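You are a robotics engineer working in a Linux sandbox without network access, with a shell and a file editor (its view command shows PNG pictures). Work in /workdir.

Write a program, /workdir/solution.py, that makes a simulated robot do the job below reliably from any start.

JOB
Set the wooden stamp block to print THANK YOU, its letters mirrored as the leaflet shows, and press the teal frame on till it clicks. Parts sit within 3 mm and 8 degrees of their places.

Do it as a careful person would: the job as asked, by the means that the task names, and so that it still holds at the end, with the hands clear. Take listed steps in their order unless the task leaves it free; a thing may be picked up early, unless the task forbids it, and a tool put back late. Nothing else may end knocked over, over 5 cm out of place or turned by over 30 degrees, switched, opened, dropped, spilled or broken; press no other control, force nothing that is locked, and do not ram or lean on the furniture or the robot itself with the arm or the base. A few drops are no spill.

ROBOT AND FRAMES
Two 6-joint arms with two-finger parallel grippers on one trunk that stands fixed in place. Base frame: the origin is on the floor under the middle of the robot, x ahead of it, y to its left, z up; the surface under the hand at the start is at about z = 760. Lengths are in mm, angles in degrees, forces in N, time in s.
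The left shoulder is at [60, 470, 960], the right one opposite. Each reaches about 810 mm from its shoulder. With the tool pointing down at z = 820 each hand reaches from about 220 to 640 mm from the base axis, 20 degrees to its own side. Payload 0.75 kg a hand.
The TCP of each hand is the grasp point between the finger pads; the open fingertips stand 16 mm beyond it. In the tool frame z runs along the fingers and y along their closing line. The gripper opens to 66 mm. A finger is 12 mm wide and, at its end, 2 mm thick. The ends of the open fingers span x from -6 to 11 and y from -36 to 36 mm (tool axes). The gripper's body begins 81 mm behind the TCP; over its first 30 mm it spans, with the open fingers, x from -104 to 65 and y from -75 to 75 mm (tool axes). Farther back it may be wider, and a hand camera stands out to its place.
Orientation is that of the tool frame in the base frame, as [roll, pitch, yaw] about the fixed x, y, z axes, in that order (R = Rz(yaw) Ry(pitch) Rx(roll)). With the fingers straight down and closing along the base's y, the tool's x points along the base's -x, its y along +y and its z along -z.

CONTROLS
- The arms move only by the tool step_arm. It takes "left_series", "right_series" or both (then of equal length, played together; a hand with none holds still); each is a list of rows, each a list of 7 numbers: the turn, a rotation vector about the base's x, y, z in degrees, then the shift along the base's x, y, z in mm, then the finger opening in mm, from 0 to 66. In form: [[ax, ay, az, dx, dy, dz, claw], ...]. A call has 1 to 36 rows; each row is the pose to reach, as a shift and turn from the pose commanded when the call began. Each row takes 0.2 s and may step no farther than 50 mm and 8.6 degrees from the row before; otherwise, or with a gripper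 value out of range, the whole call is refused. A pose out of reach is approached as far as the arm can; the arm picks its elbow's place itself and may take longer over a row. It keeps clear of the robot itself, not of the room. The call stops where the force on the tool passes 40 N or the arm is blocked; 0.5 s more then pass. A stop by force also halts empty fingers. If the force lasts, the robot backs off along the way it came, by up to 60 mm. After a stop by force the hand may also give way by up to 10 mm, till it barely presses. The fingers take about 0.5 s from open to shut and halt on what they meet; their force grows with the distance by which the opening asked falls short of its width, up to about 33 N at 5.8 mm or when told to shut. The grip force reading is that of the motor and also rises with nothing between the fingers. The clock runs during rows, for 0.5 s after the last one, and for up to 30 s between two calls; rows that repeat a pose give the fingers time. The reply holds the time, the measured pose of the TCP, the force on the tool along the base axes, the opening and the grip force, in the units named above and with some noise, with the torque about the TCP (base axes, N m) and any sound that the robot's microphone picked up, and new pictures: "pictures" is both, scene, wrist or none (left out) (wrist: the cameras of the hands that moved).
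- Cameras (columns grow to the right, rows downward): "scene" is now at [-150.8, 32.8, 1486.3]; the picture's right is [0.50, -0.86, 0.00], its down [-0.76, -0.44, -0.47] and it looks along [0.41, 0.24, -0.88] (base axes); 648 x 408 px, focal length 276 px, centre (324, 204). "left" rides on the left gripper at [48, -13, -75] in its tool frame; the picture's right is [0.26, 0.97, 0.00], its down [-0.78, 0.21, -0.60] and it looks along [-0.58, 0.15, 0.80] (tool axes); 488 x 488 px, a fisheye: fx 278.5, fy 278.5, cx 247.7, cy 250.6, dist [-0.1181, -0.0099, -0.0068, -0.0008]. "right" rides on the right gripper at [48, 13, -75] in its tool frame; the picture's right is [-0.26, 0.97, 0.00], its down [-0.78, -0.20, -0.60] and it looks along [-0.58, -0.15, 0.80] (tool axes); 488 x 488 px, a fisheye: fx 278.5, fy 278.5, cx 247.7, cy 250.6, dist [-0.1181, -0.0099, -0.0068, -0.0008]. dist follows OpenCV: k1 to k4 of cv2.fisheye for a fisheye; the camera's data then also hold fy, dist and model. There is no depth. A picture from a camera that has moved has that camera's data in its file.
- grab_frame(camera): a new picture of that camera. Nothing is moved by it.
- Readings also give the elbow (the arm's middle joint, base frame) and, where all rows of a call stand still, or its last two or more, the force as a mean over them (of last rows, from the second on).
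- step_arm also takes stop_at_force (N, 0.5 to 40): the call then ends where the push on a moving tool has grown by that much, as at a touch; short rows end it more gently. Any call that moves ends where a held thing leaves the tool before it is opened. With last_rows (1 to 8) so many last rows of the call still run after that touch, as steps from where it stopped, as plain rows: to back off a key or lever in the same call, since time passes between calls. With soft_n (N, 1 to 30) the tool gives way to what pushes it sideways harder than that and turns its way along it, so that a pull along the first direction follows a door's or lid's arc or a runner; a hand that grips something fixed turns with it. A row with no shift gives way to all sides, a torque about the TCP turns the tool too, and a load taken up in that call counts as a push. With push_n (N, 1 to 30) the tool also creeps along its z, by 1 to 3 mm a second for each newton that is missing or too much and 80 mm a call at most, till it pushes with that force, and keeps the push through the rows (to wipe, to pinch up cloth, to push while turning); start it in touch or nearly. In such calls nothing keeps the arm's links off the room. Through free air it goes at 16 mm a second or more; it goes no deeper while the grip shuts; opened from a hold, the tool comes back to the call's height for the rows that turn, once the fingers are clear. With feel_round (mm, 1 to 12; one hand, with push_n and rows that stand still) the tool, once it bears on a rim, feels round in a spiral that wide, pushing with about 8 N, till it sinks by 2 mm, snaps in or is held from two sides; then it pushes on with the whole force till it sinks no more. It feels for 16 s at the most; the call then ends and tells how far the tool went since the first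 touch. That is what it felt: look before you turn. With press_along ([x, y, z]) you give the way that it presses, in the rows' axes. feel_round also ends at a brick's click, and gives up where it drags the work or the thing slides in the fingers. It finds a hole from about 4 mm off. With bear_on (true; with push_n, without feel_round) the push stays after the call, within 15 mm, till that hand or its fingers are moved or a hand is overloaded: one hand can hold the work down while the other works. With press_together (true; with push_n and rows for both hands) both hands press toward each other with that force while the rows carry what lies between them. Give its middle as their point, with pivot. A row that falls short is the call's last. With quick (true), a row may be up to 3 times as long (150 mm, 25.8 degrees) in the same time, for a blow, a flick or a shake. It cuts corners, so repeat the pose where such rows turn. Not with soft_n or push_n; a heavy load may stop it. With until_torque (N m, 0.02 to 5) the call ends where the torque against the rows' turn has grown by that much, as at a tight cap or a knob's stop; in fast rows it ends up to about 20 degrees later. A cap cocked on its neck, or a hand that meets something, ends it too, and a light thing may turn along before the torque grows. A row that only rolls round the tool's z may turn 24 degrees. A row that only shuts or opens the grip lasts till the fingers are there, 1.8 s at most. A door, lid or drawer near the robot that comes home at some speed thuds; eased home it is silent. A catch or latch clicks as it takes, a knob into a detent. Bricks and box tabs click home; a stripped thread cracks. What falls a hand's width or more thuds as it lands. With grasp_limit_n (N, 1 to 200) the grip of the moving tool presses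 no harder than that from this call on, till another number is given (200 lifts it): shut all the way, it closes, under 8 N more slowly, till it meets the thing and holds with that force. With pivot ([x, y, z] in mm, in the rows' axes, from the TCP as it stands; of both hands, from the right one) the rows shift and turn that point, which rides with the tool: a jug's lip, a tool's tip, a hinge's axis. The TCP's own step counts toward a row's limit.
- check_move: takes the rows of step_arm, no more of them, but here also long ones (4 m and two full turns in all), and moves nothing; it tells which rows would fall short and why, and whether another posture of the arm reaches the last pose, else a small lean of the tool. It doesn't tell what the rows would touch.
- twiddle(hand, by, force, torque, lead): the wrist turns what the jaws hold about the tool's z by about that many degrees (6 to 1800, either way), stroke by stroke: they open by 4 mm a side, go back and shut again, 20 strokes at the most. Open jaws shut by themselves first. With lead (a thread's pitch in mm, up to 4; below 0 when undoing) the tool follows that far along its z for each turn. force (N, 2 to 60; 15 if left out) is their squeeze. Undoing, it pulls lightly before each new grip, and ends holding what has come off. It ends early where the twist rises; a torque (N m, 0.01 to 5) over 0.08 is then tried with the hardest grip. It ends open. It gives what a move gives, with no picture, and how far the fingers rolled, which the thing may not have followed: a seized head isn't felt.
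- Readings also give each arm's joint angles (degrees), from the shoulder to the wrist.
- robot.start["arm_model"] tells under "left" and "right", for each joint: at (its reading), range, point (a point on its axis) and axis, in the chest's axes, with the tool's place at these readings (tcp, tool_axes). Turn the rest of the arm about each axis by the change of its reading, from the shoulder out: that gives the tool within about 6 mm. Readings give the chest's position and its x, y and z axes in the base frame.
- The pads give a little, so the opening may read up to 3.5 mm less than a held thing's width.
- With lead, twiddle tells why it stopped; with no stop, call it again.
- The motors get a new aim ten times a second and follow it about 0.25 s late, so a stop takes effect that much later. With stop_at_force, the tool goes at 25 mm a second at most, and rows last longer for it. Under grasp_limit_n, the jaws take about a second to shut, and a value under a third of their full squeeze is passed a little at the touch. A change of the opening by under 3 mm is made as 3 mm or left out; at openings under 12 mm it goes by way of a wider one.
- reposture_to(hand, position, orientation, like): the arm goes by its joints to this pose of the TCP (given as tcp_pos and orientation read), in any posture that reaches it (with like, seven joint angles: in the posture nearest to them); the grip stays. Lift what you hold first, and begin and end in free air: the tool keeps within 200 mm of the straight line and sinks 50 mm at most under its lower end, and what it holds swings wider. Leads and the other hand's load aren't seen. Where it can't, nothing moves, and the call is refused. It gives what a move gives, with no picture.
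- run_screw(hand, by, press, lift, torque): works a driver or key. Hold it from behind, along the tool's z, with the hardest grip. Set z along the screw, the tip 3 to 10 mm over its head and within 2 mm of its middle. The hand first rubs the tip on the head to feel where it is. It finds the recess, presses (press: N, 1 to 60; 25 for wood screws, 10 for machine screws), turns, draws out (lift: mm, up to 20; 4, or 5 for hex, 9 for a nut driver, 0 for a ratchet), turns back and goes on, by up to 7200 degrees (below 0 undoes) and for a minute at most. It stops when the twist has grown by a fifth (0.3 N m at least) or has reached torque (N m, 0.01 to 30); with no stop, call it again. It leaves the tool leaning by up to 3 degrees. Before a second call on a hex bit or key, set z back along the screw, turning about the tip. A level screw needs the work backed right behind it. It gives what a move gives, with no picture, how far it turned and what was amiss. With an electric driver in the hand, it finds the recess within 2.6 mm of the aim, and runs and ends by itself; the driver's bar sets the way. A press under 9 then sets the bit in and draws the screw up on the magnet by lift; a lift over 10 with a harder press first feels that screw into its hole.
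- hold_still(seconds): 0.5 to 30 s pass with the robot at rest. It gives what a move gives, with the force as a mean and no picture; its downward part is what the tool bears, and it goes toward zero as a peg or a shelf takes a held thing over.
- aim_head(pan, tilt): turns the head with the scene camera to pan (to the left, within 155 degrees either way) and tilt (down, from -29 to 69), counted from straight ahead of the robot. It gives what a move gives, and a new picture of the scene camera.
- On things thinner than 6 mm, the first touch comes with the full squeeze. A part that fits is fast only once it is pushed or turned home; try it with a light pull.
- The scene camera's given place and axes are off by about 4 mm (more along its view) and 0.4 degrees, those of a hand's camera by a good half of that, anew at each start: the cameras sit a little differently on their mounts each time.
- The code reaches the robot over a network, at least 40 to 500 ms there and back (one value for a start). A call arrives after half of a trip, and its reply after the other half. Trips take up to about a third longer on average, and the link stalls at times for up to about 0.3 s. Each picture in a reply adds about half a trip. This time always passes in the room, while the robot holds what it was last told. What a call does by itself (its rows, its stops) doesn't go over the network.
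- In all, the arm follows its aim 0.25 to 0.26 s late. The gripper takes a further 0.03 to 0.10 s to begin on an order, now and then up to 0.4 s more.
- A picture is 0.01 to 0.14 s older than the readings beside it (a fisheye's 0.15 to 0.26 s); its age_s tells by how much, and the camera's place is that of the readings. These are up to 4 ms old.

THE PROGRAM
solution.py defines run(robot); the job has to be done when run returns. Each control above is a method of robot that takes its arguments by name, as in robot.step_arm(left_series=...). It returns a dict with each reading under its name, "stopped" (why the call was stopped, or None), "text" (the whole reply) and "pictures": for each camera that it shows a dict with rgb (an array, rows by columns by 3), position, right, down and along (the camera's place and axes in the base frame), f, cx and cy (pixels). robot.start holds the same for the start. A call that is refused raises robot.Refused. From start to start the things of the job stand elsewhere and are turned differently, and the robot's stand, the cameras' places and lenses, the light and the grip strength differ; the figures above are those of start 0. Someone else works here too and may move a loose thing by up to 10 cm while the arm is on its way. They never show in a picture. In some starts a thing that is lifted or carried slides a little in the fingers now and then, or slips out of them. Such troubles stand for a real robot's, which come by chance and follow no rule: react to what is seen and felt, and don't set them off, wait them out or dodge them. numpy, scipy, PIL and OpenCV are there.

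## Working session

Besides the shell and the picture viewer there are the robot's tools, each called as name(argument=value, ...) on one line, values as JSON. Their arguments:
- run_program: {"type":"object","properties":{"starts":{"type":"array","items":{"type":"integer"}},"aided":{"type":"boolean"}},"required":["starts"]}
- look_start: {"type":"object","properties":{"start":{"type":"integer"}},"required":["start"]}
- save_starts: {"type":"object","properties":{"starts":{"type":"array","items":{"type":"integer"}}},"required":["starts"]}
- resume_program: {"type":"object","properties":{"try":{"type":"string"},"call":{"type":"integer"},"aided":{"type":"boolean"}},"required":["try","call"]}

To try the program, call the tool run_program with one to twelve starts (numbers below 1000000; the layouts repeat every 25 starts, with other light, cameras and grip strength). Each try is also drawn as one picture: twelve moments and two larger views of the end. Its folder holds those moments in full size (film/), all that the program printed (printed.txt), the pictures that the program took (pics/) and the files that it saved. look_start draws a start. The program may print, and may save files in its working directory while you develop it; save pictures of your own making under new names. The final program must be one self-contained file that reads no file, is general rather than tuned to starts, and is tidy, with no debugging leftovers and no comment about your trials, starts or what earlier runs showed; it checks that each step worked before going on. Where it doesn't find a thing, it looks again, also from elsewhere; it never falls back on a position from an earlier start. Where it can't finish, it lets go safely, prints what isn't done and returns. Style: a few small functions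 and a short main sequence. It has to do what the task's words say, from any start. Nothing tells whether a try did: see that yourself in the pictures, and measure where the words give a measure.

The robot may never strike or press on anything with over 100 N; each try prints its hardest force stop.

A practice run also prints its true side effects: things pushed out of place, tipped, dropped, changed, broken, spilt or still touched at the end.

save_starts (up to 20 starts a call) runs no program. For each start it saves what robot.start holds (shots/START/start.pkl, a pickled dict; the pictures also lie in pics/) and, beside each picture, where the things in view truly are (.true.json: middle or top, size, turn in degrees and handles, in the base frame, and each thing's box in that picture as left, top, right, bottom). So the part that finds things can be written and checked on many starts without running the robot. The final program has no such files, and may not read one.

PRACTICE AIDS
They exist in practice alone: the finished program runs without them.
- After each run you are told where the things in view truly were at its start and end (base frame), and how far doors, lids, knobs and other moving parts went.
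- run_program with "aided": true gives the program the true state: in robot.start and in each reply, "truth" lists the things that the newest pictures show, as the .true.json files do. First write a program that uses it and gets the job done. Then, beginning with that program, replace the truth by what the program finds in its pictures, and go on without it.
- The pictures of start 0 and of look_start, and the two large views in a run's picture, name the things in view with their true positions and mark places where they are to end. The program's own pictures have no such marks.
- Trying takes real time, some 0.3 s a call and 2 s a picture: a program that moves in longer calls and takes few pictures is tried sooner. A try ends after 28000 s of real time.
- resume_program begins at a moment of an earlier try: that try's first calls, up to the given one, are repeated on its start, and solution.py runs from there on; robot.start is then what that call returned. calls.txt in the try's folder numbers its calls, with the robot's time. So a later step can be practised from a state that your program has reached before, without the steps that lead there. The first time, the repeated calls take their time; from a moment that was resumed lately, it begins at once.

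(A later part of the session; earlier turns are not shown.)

View /tmp/a.png

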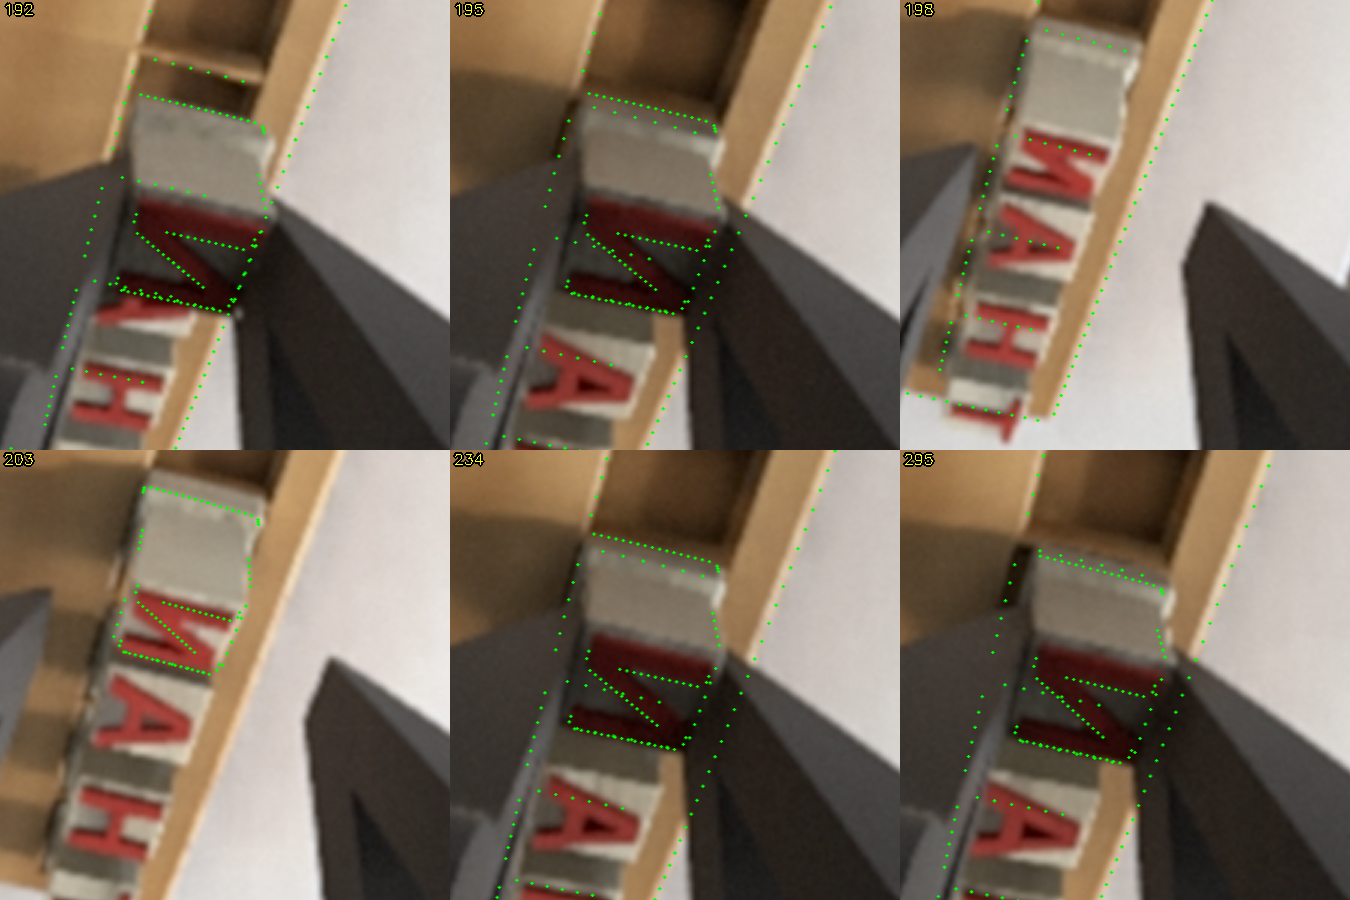

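```bash
cd /workdir && ls . src dev && cat dev/build.sh && cat src/a_head.py src/b_geom.py src/c_model.py
```

```text
.:
__pycache__
dev
pics
runs
shots
solution.py
src
start0

dev:
base.py
base2.py
build.sh
bundle.py
calls.py
e1.py
e2.py
e3.py
e4.py
e5.py
fr.py
framefit.py
glyphfit.py
ins.py
kin.py
lib.py
log.py
mnt.py
pics.py
resume.py
show.py
src_027
tilt.py
tools.py
v0.py
x1.py
x2.py
x3.py
x4.py
x5.py

src:
a_head.py
b_geom.py
c_model.py
d_fit.py
e_hand.py
f_find.py
g_job.py
#!/bin/bash
cd /workdir; cat src/[a-z]_*.py dev/log.py "$@" > solution.py; python3 -m py_compile solution.py
"""Set THANK YOU, mirrored, in the stamp block and press the keeper frame on.

Lengths are in mm and angles in degrees; poses are 4 x 4 matrices. The hand
cameras measure each part against its place, as the arms' readings are only
good for short steps.
"""
import copy
import math
from itertools import product

import cv2
import numpy as np
from scipy.ndimage import gaussian_filter1d
from scipy.spatial.transform import Rotation


# ---------------------------------------------------------------- poses

inv = np.linalg.inv
norm = np.linalg.norm
UP = np.array([0.0, 0.0, 1.0])


def pose(shift=(0, 0, 0), turn=(0, 0, 0)):
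    """A pose from a shift and a rotation vector."""
    T = np.eye(4)
    T[:3, :3] = Rotation.from_rotvec(np.array(turn, float), degrees=True).as_matrix()
    T[:3, 3] = shift
    return T


def flat(x, y, z, yaw=0.0):
    return pose((x, y, z), (0, 0, yaw))


def pose_of_axes(origin, axes):
    u, _, v = np.linalg.svd(np.column_stack(axes))
    T = pose(origin)
    T[:3, :3] = u @ v
    return T


def turn_of(T):
    return Rotation.from_matrix(T[:3, :3]).as_rotvec(degrees=True)


def yaw_of(T):
    return math.degrees(math.atan2(T[1, 0] - T[0, 1], T[0, 0] + T[1, 1]))


def tilt_of(T):
    return math.degrees(math.acos(np.clip(T[2, 2], -1, 1)))


def wrap(angle, period=360):
    return (angle + period / 2) % period - period / 2


def put(T, points):
    return np.asarray(points, float) @ T[:3, :3].T + T[:3, 3]


def unit(v):
    return v / (norm(v, axis=-1, keepdims=True) + 1e-9)


# ---------------------------------------------------------------- shapes

TABLE = 760.0
BLOCK_HEIGHT, POCKET_DEPTH, LETTER_HEIGHT, FRAME_HEIGHT = 24.0, 6.0, 24.0, 9.5
# How a colour changes from outside an outline to inside it; ANY is any change.
WOOD, BRIGHT, DARK, RED, TEAL, ANY = ((0.8, 0, -0.8), (0.5, 0.5, 0), (-0.33, -0.33, -0.33),
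                                      (0.9, -1.4, 0.5), (-1.5, 1, 0.5), (0, 0, 0))


def rectangle(half_x, half_y, x=0, y=0):
    return np.array([(-1, -1), (1, -1), (1, 1), (-1, 1)]) * (half_x, half_y) + (x, y)


def arc(half_x, half_y, start, end, y=0):
    angle = np.radians(np.linspace(start, end, 1 + abs(end - start) // 20))
    return [(half_x * math.cos(a), y + half_y * math.sin(a)) for a in angle]


def box(half_x, half_y, low, high):
    return np.array([(x, y, z) for x, y in rectangle(half_x, half_y) for z in (low, high)], float)


def edge(start, end, face_a, face_b, tint, gap):
    """Points along an edge, each with its two faces' normals and its tint."""
    start, end = np.array(start, float), np.array(end, float)
    count = max(1, int(norm(end - start) / gap) - 1)
    return [(start + (end - start) * (k + 1) / (count + 1), face_a, face_b, tint) for k in range(count)]


def rim(polygon, z, tint, gap, facing=UP):
    """The edges between a level face and its walls; a hole runs clockwise."""
    corners = np.array([(x, y, z) for x, y in polygon], float)
    return [point for a, b in zip(corners, np.roll(corners, -1, 0))
            for point in edge(a, b, facing, unit(np.cross(b - a, UP)), tint, gap)]


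def uprights(half_x, half_y, low, high, tint, gap):
    return [point for x, y in rectangle(half_x, half_y)
            for point in edge((x, y, low), (x, y, high), (np.sign(x), 0, 0), (0, np.sign(y), 0), tint, gap)]


def mirrored(half):
    return half + [(-x, y) for x, y in half[::-1] if x]


# The raised letters as seen from above, that is mirrored.
GLYPHS = {
    "T": [mirrored([(1.2, -6.9), (1.2, 4.45), (5.7, 4.45), (5.7, 6.8)])],
    "H": [mirrored([(3, -0.9), (3, -6.9), (5.8, -6.9), (5.8, 6.8), (3, 6.8), (3, 1.4)])],
    "A": [mirrored([(2.3, -3.5), (3.6, -6.9), (6.3, -6.9), (1.35, 6.8)]), [(-1.7, -1.15), (0, 4.6), (1.7, -1.15)]],
    "N": [[(-5.8, -6.9), (-2.8, -6.9), (3.35, 3.75), (3.35, -6.9), (5.8, -6.9), (5.8, 6.8), (2.8, 6.8),
           (-3.35, -3.85), (-3.35, 6.8), (-5.8, 6.8)]],
    "K": [[(6.2, -6.9), (6.2, 6.8), (3.6, 6.8), (3.6, 0.2), (-2.5, 6.8), (-5.85, 6.8), (0.1, 0.9), (-6.3, -6.9),
           (-3.2, -6.9), (1.7, -0.8), (3.6, -2), (3.6, -6.9)]],
    "Y": [mirrored([(1.3, -6.9), (1.3, -1.35), (6.2, 6.8), (3.45, 6.8), (0, 0.8)])],
    "O": [arc(6.6, 6.9, 0, 340), arc(3.7, 4.6, 340, 0)],
    "U": [arc(5.85, 5.4, 180, 360, -1.6) + [(5.85, 6.8), (3.15, 6.8)] + arc(3.15, 3.1, 360, 180, -1.6)
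          + [(-3.15, 6.8), (-5.85, 6.8)]],
}
FOOT = rim(rectangle(9, 9), 0, ANY, 1, -UP) + uprights(9, 9, 0, 3.5, ANY, 0.8)
BODY = uprights(7.1, 7.8, 10, 22, ANY, 2) + rim(rectangle(7.1, 7.8), 22, ANY, 2)
RELIEF = {name: [(point, top, unit(wall - 0.2 * UP), tint) for part in parts
                 for point, top, wall, tint in rim(part, LETTER_HEIGHT, RED, 0.8)]
          for name, parts in GLYPHS.items()}
LETTERS = {name: np.array(FOOT + BODY + relief) for name, relief in RELIEF.items()}
HELD_LETTERS = {name: np.array(FOOT + relief) for name, relief in RELIEF.items()}
# The block and the frame have their origins in the middle of their top faces.
BLOCK = np.array(rim(rectangle(59, 44), -1.3, WOOD, 3) + rim(rectangle(59, 44), -BLOCK_HEIGHT, WOOD, 6, -UP)
                 + uprights(59, 44, -BLOCK_HEIGHT, 0, WOOD, 4)
                 + [point for x in range(-42, 43, 21) for y in (-26, 26)
                    for point in rim(rectangle(9.5, 9.5, x, y)[::-1], -0.3, BRIGHT, 2.4)])
FRAME = np.array(rim(rectangle(62.5, 47.5), -0.6, TEAL, 3) + rim(rectangle(62.5, 47.5), -9, TEAL, 3, -UP)
                 + [point for y in (-26, 26) for z, facing in ((0, UP), (-1, -UP))
                    for point in rim(rectangle(49.9, 8.4, 0, y)[::-1], z, TEAL, 3, facing)])


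def finger(side, opening):
    """Corners of a wedge finger in the tool frame: inner and outer, at the tip and 46 mm back."""
    return np.array([(x, side * (opening / 2 + y), z) for x, y, z in (
        (8.8, 0, 16), (-1, 0, 16), (8.8, 1.7, 16), (-1, 1.7, 16),
        (17.7, 2.4, -30), (-13.8, 2.4, -30), (17.7, 22.2, -30), (-13.8, 22.2, -30))])


def finger_edges(opening):
    edges = []
    for side in (-1, 1):
        c = finger(side, opening)
        inner, outer = unit(np.array((0, -side, -0.05))), unit(np.array((0, side, 0.45)))
        front, back = unit(np.array((1, 0, 0.19))), unit(np.array((-1, 0, 0.28)))
        edges += (edge(c[0], c[1], inner, UP, DARK, 1) + edge(c[1], (c[1] + c[5]) / 2, inner, back, DARK, 2)
                  + edge(c[2], (c[2] + c[6]) / 2, front, outer, DARK, 2))
    return np.array(edges)


def hand_parts(opening):
    """Convex pieces of the gripper that its own camera sees."""
    parts = []
    for side in (-1, 1):
        knuckle = [(x, side * (opening / 2 + y), z) for y in (4.5, 32)
                   for x, z in ((18, -30), (28, -36), (36, -52), (30, -72), (-20, -72), (-14, -30))]
        parts += [finger(side, opening), knuckle]
    return parts
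```

```bash
cd /workdir && cat src/d_fit.py src/e_hand.py
```

```text
# ---------------------------------------------------------------- pictures

class View:
    """A picture with its camera, and a mask of what stands in the way."""

    def __init__(self, picture):
        self.lens = picture
        rgb = np.asarray(picture["rgb"], np.float32)
        pale = rgb.min(2) * (rgb.max(2) < 250)
        white = np.median(rgb[pale >= np.percentile(pale, 90)], axis=0) + 1
        self.rgb = rgb * np.clip(white.mean() / white, 0.75, 1.33)
        self.camera = pose_of_axes(picture["position"], [picture[k] for k in ("right", "down", "along")])
        self.hidden = np.zeros(self.rgb.shape[:2], np.float32)

    def pixels(self, points):
        lens, p = self.lens, put(inv(self.camera), points)
        side = norm(p[..., :2], axis=-1) + 1e-9
        angle = np.minimum(np.arctan2(side, p[..., 2]), 1.35)
        if "dist" in lens:
            radius = angle * (1 + sum(k * angle ** (2 * i + 2) for i, k in enumerate(lens["dist"])))
        else:
            radius = np.tan(angle)
        scale = lens["f"], lens.get("fy", lens["f"])
        return p[..., :2] * (radius / side)[..., None] * scale + (lens["cx"], lens["cy"])

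    def sample(self, image, uv, outside=0):
        return cv2.remap(image, uv.astype(np.float32), None, cv2.INTER_LINEAR,
                         borderValue=(outside,) * 3)

    def plan(self, centre, half, step):
        """The level plane through centre as seen from above: colours, what is seen, places."""
        ticks = np.arange(-half, half + step / 2, step)
        places = np.dstack([*np.meshgrid(ticks, ticks), np.zeros((len(ticks),) * 2)]) + centre
        uv = self.pixels(places)
        colours = self.sample(self.rgb, uv)
        return colours, (self.sample(self.hidden, uv, 1) < 0.5) & (colours.max(2) > 8), places

    def behind(self, bodies, margin=3):
        """This view with convex bodies, each given by its corners, standing in the way."""
        mask, share = np.zeros(self.hidden.shape, np.uint8), np.linspace(0, 1, 7)[:, None, None, None]
        for corners in bodies:
            uv = self.pixels(corners[:, None] * share + corners[None] * (1 - share)).reshape(-1, 2)
            cv2.fillConvexPoly(mask, cv2.convexHull(np.int32(uv.round())), 1)
        view = copy.copy(self)
        view.hidden = np.maximum(self.hidden, cv2.dilate(mask, np.ones((2 * margin + 1,) * 2)))
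        return view


def edge_peaks(view, uv, normal, tint, reach):
    """Offsets and strengths of the clearest edges across each outline point."""
    steps = np.arange(-reach - 3, reach + 3.1, 0.5)
    line = uv[:, None] + steps[:, None] * normal[:, None]
    along = (normal[:, ::-1] * (1, -1))[:, None]
    colours = sum(view.sample(view.rgb, line + k * along) for k in (-1.2, 0, 1.2)) / 3
    slope = -2 * gaussian_filter1d(colours, 1.6, axis=1, order=1)
    slope = np.where(tint.any(1)[:, None], np.einsum("nsc,nc->ns", slope, tint), norm(slope, axis=2) / 2)
    contrast = slope / (gaussian_filter1d(colours.max(2), 4, axis=1) + 25)
    a, b, c = slope[:, :-2], slope[:, 1:-1], slope[:, 2:]
    peak = (b > a) & (b >= c) & (abs(steps[1:-1]) <= reach) & (view.sample(view.hidden, line, 1)[:, 1:-1] < 0.5)
    offset = steps[1:-1] + 0.25 * (a - c) / np.where(peak, a - 2 * b + c, -1)
    contrast = np.where(peak, np.maximum(contrast[:, 1:-1], 0), 0)
    order = np.argsort(-contrast, axis=1)[:, :4]
    contrast = np.take_along_axis(contrast, order, 1)
    return np.take_along_axis(offset, order, 1), contrast ** 2 / (contrast ** 2 + 0.045 ** 2)


def seen_outline(view, T, edges):
    """The model's visible outline: pixels, outward normals, tints, pixels per unit of pose."""
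    point, face_a, face_b, tint = edges.transpose(1, 0, 2)
    sight = unit(put(inv(T), view.camera[:3, 3]) - point)
    cos_a, cos_b = (face_a * sight).sum(1), (face_b * sight).sum(1)
    uv = view.pixels(put(T, point))
    keep = (np.minimum(cos_a, cos_b) < 0.04) & (np.maximum(cos_a, cos_b) > 0.15)
    keep &= view.sample(view.hidden, uv[None], 1)[0] < 0.5
    flow = np.stack([view.pixels(put(T, point + step)) - uv for step in np.eye(3) * 0.1], 2) * 10
    normal = unit(np.einsum("nij,nj->ni", flow, np.cross(face_a, face_b)))[:, ::-1] * (1, -1)
    gain = np.einsum("ni,nij->nj", normal, flow)
    sign = np.sign((gain * np.where((cos_a < cos_b)[:, None], face_a, face_b)).sum(1))[:, None]
    gain = np.hstack([gain, np.radians(np.cross(point, gain))]) * sign
    return uv[keep], (normal * sign)[keep], tint[keep], gain[keep]


def fit(view, T, edges, spread):
    """Lay a model on the picture's edges, near T; spread is T's doubt (3 shifts, 3 turns).

    Gives the pose and the share of the outline that found an edge.
    """
    spread, total, share = np.array(spread, float), np.zeros(6), 0.0
    guesses = np.random.default_rng(0).normal(size=(120, 6)) * spread
    guesses[0] = 0
    for width, count in ((1, 120), (0.4, 40), (0.1, 1)):
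        uv, normal, tint, gain = seen_outline(view, T, edges)
        if len(uv) < 12:
            return T, 0.0
        doubt = float(np.median(norm(gain * spread, axis=1))) * width
        offset, strength = edge_peaks(view, uv, normal, tint, int(min(30, 4 + 2.5 * doubt)))
        step = guesses[:count] * width
        for radius in np.geomspace(max(1.2, min(5, 0.7 * doubt)), 0.8, 7):
            miss = offset - (step @ gain.T)[..., None]
            vote = strength * np.exp(-0.5 * (miss / radius) ** 2)
            weight = vote.max(2) / radius ** 2
            miss = (vote * miss).sum(2) / (vote.sum(2) + 1e-9)
            lhs = (weight[:, None] * gain.T) @ gain + np.diag(spread ** -2)
            rhs = (weight * miss) @ gain - (total + step) / spread ** 2
            step = step + np.linalg.solve(lhs, rhs[..., None])[..., 0]
        k = np.argmax(vote.max(2).sum(1) - 0.5 * (((total + step) / spread) ** 2).sum(1))
        T, total, share = T @ pose(step[k, :3], step[k, 3:]), total + step[k], vote[k].max(1).mean()
    return T, float(share)


def best(fits):
    return max(fits, key=lambda pose_and_share: pose_and_share[1])

# ---------------------------------------------------------------- the hands

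class Trouble(Exception):
    """A step did not work."""


JOINTS = [0, 1, 3, 4, 5, 6]
DOWN = pose(turn=(0, 180, 0))
TIP = np.array([3.8, 0, 16])
# For each joint: a turn too small to count, and the first guesses of its sag and friction.
SLACK = np.array([0.03, 0.05, 0.08, 0.2, 0.12, 0.2])
SAG = np.array([0, -0.55, -0.25, 0, -0.8, 0])
FRICTION = np.array([0.16, 1.15, 0.25, 0.12, 0.2, 0.12])


class Hand:
    """One arm: its kinematics, its friction, its camera.

    A joint trails its command by a lag that depends on the way it turns. The
    lags are learnt on the way and added to every command.
    """

    def __init__(self, robot, side):
        start, model = robot.start, robot.start["arm_model"][side]
        chest = pose_of_axes(start["chest position"], start["chest axes"])
        self.robot, self.side = robot, side
        self.zero, self.limits = np.array(model["at"])[JOINTS], np.array(model["range"])[JOINTS]
        self.pivots = put(chest, model["point"])[JOINTS]
        self.axes = unit(np.array(model["axis"])[JOINTS] @ chest[:3, :3].T)
        self.tool = chest @ pose_of_axes(model["tcp"], model["tool_axes"])
        self.skew = np.eye(3)
        self.claw, self.load, self.held, self.sounds = 66.0, None, None, ""
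        self.read(start)
        upright = flat(*self.pose[:3, 3], yaw_of(self.pose @ DOWN)) @ DOWN
        self.command = self.solve(upright if tilt_of(self.pose @ DOWN) < 2 else self.pose, self.joints)
        self.lag = np.array([SAG - FRICTION, SAG + FRICTION])
        self.given_mount = inv(self.pose) @ View(start["pictures"][side]).camera
        self.mount, self.eyes = self.given_mount.copy(), []

    def chain(self, joints):
        """The tool's pose and its change per degree of each joint."""
        T, axes, pivots = np.eye(4), [], []
        for axis, pivot, angle in zip(self.axes, self.pivots, joints - self.zero):
            axes.append(T[:3, :3] @ axis)
            pivots.append(put(T, pivot))
            link = pose(turn=axis * angle)
            link[:3, 3] = pivot - link[:3, :3] @ pivot
            T = T @ link
        T = T @ self.tool
        return T, np.vstack([np.radians(np.cross(axes, T[:3, 3] - pivots)).T, np.transpose(axes)])

    def solve(self, target, joints):
        joints = np.array(joints, float)
        for _ in range(30):
            T, jacobian = self.chain(joints)
            step = np.linalg.lstsq(jacobian, np.r_[target[:3, 3] - T[:3, 3], turn_of(target @ inv(T))], rcond=None)[0]
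            joints += step * min(1, 20 / (abs(step).max() + 1e-9))
            if abs(step).max() < 1e-3:
                return joints
        return None

    def joints_for(self, target):
        """The joint angles for a pose, or None where it is out of easy reach."""
        target = target.copy()
        target[:3, :3] = self.skew.T @ target[:3, :3]
        joints = self.solve(target, self.joints)
        if joints is None:
            return None
        joints[5] = wrap(joints[5])
        inside = (joints > self.limits[:, 0] + 4) & (joints < self.limits[:, 1] - 4)
        return joints if inside.all() else None

    def read(self, reply):
        side = self.side
        self.pose = pose(reply[side + "_tcp_pos"])
        self.pose[:3, :3] = Rotation.from_euler("xyz", reply[side + "_orientation"], degrees=True).as_matrix()
        joints = np.array(reply[side + "_joint angles"])[JOINTS]
        finer = self.solve(self.pose, joints)
        self.joints = joints if finer is None else finer
        self.pose[:3, :3] = self.skew @ self.pose[:3, :3]
        self.opening, self.force = reply[side + "_opening"], reply[side + "_wrist_force"][2]
        self.reply = reply
        self.sounds += str(reply.get("heard") or "")

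    def step(self, rows, **how):
        try:
            self.read(self.robot.step_arm(**{self.side + "_series": rows}, **how))
        except self.robot.Refused as refusal:
            raise Trouble(f"a move was refused: {refusal}") from None

    def rebase(self, ahead=0):
        """Take the robot's command to lie this far ahead of the joints."""
        self.command, self.lag = self.joints + ahead, self.lag + SAG - self.lag.mean(0)

    def play(self, commands):
        """Send joint commands as rows, with more rows between them where a step is too long."""
        steps = []
        for last, command in zip([self.command, *commands], commands):
            step = inv(self.chain(last)[0]) @ self.chain(command)[0]
            steps += [*np.linspace(last, command, 2 + int(max(norm(step[:3, 3]) / 45, norm(turn_of(step)) / 8)))[1:]]
        while steps:
            part, steps = steps[:36], steps[36:]
            start, *poses = [self.chain(joints)[0] for joints in [self.command, *part]]
            self.step([np.r_[turn_of(T @ inv(start)), (T - start)[:3, 3], self.claw].tolist() for T in poses])
            self.command = part[-1]
            if self.reply["stopped"] or "out of reach" in self.reply["text"]:
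                self.rebase()
                raise Trouble(f"the {self.side} arm was stopped: {self.reply['stopped'] or 'out of reach'}")

    def follow(self, path, learn):
        """Lead the joints along a path, each command ahead by its joint's lag."""
        way, turned, commands = np.zeros(6), self.joints, []
        lag = self.command - self.joints
        for joints in path:
            moved = (abs(joints - turned) > SLACK) | ((joints - turned) * way > 0)
            way, turned = np.where(moved, np.sign(joints - turned), way), np.where(moved, joints, turned)
            lag = np.where(way > 0, self.lag[1], np.where(way < 0, self.lag[0], lag))
            commands.append(joints + lag)
        self.play(commands + commands[-1:])
        if learn:
            side = (way > 0).astype(int)
            change = (self.command - self.joints - self.lag[side, range(6)]) * abs(way)
            self.lag[side, range(6)] += 0.5 * change
            self.lag[1 - side, range(6)] += np.array([0.4, 0.2, 0.5, 0.5, 0.5, 0.5]) * change

    def move(self, *targets, speed=22, learn=True):
        """Go in straight lines through these poses."""
        path, joints, start = [], self.joints, self.pose[:3, 3]
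        for target in targets:
            goal = self.joints_for(target)
            if goal is None:
                raise Trouble(f"a place is out of the {self.side} arm's reach")
            shift, turn = target[:3, 3] - start, goal - joints
            rows = math.ceil(1.3 * max(norm(shift) / speed, abs(turn[[0, 3, 4, 5]]).sum() / 5, 0.1))
            for share in np.arange(1, rows) / rows:
                share -= 0.3 * math.sin(2 * math.pi * share) / (2 * math.pi)
                guess = joints + turn * share
                T = self.chain(guess)[0]
                T[:3, 3] = start + shift * share
                between = self.solve(T, guess)
                path.append(guess if between is None else between)
            path.append(goal)
            joints, start = goal, target[:3, 3]
        self.follow(path, learn)

    def settle(self, target, near, speed=22):
        """Move, and correct till the fingertips read within near of their place."""
        for _ in range(4):
            self.move(target, speed=speed)
            if norm((put(target, TIP) - put(self.pose, TIP)) * (1, 1, 0.6)) < near:
                return

    def touch_down(self, farthest):
        """Lower the tool in short steps till something holds it up."""
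        for _ in range(math.ceil(farthest / 4)):
            height = self.pose[2, 3]
            self.move(pose(-4 * UP) @ self.pose, speed=2, learn=False)
            if self.pose[2, 3] > height - 1.5:
                return

    def push(self, force, **how):
        """Press along the tool with a force, from where it stands in touch."""
        ahead = self.command - self.joints + SAG - self.lag.mean(0)
        self.step([[0, 0, 0, 0, 0, 0, self.claw]] * 15, push_n=force, **how)
        self.rebase(0 if self.reply["stopped"] else ahead)

    def grip(self, opening):
        self.claw = opening
        self.play([self.command] * 4)

    def look(self):
        view = View(self.robot.grab_frame(camera=self.side)["pictures"][self.side])
        if not self.load and self.opening > 25 and len(self.eyes) < 15:
            self.place_camera(view)
        view.camera = self.pose @ self.mount
        return view

    def place_camera(self, view):
        """Measure where the camera sits on the hand, by the empty fingers in its picture."""
        view.camera = self.given_mount
        fingers, share = fit(view, np.eye(4), finger_edges(self.opening), (2.5, 2.5, 2.5, 0.1, 0.1, 0.1))
        if share > 0.72:
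            self.eyes.append(put(inv(fingers), self.given_mount[:3, 3]))
            self.mount[:3, 3] = np.median(self.eyes, axis=0)

    def parts(self):
        return [put(self.pose, part) for part in hand_parts(self.opening)]

    def level(self, lying, trust=1.0):
        """Correct the read lean of the tool by a thing that lies flat; gives the thing's new pose."""
        if tilt_of(lying) > 9:
            return lying
        centre = self.pose[:3, 3]
        turn = pose(centre, np.degrees(np.cross(lying[:3, 2], UP)) * trust) @ pose(-centre)
        self.skew, self.pose = turn[:3, :3] @ self.skew, turn @ self.pose
        return turn @ lying
```

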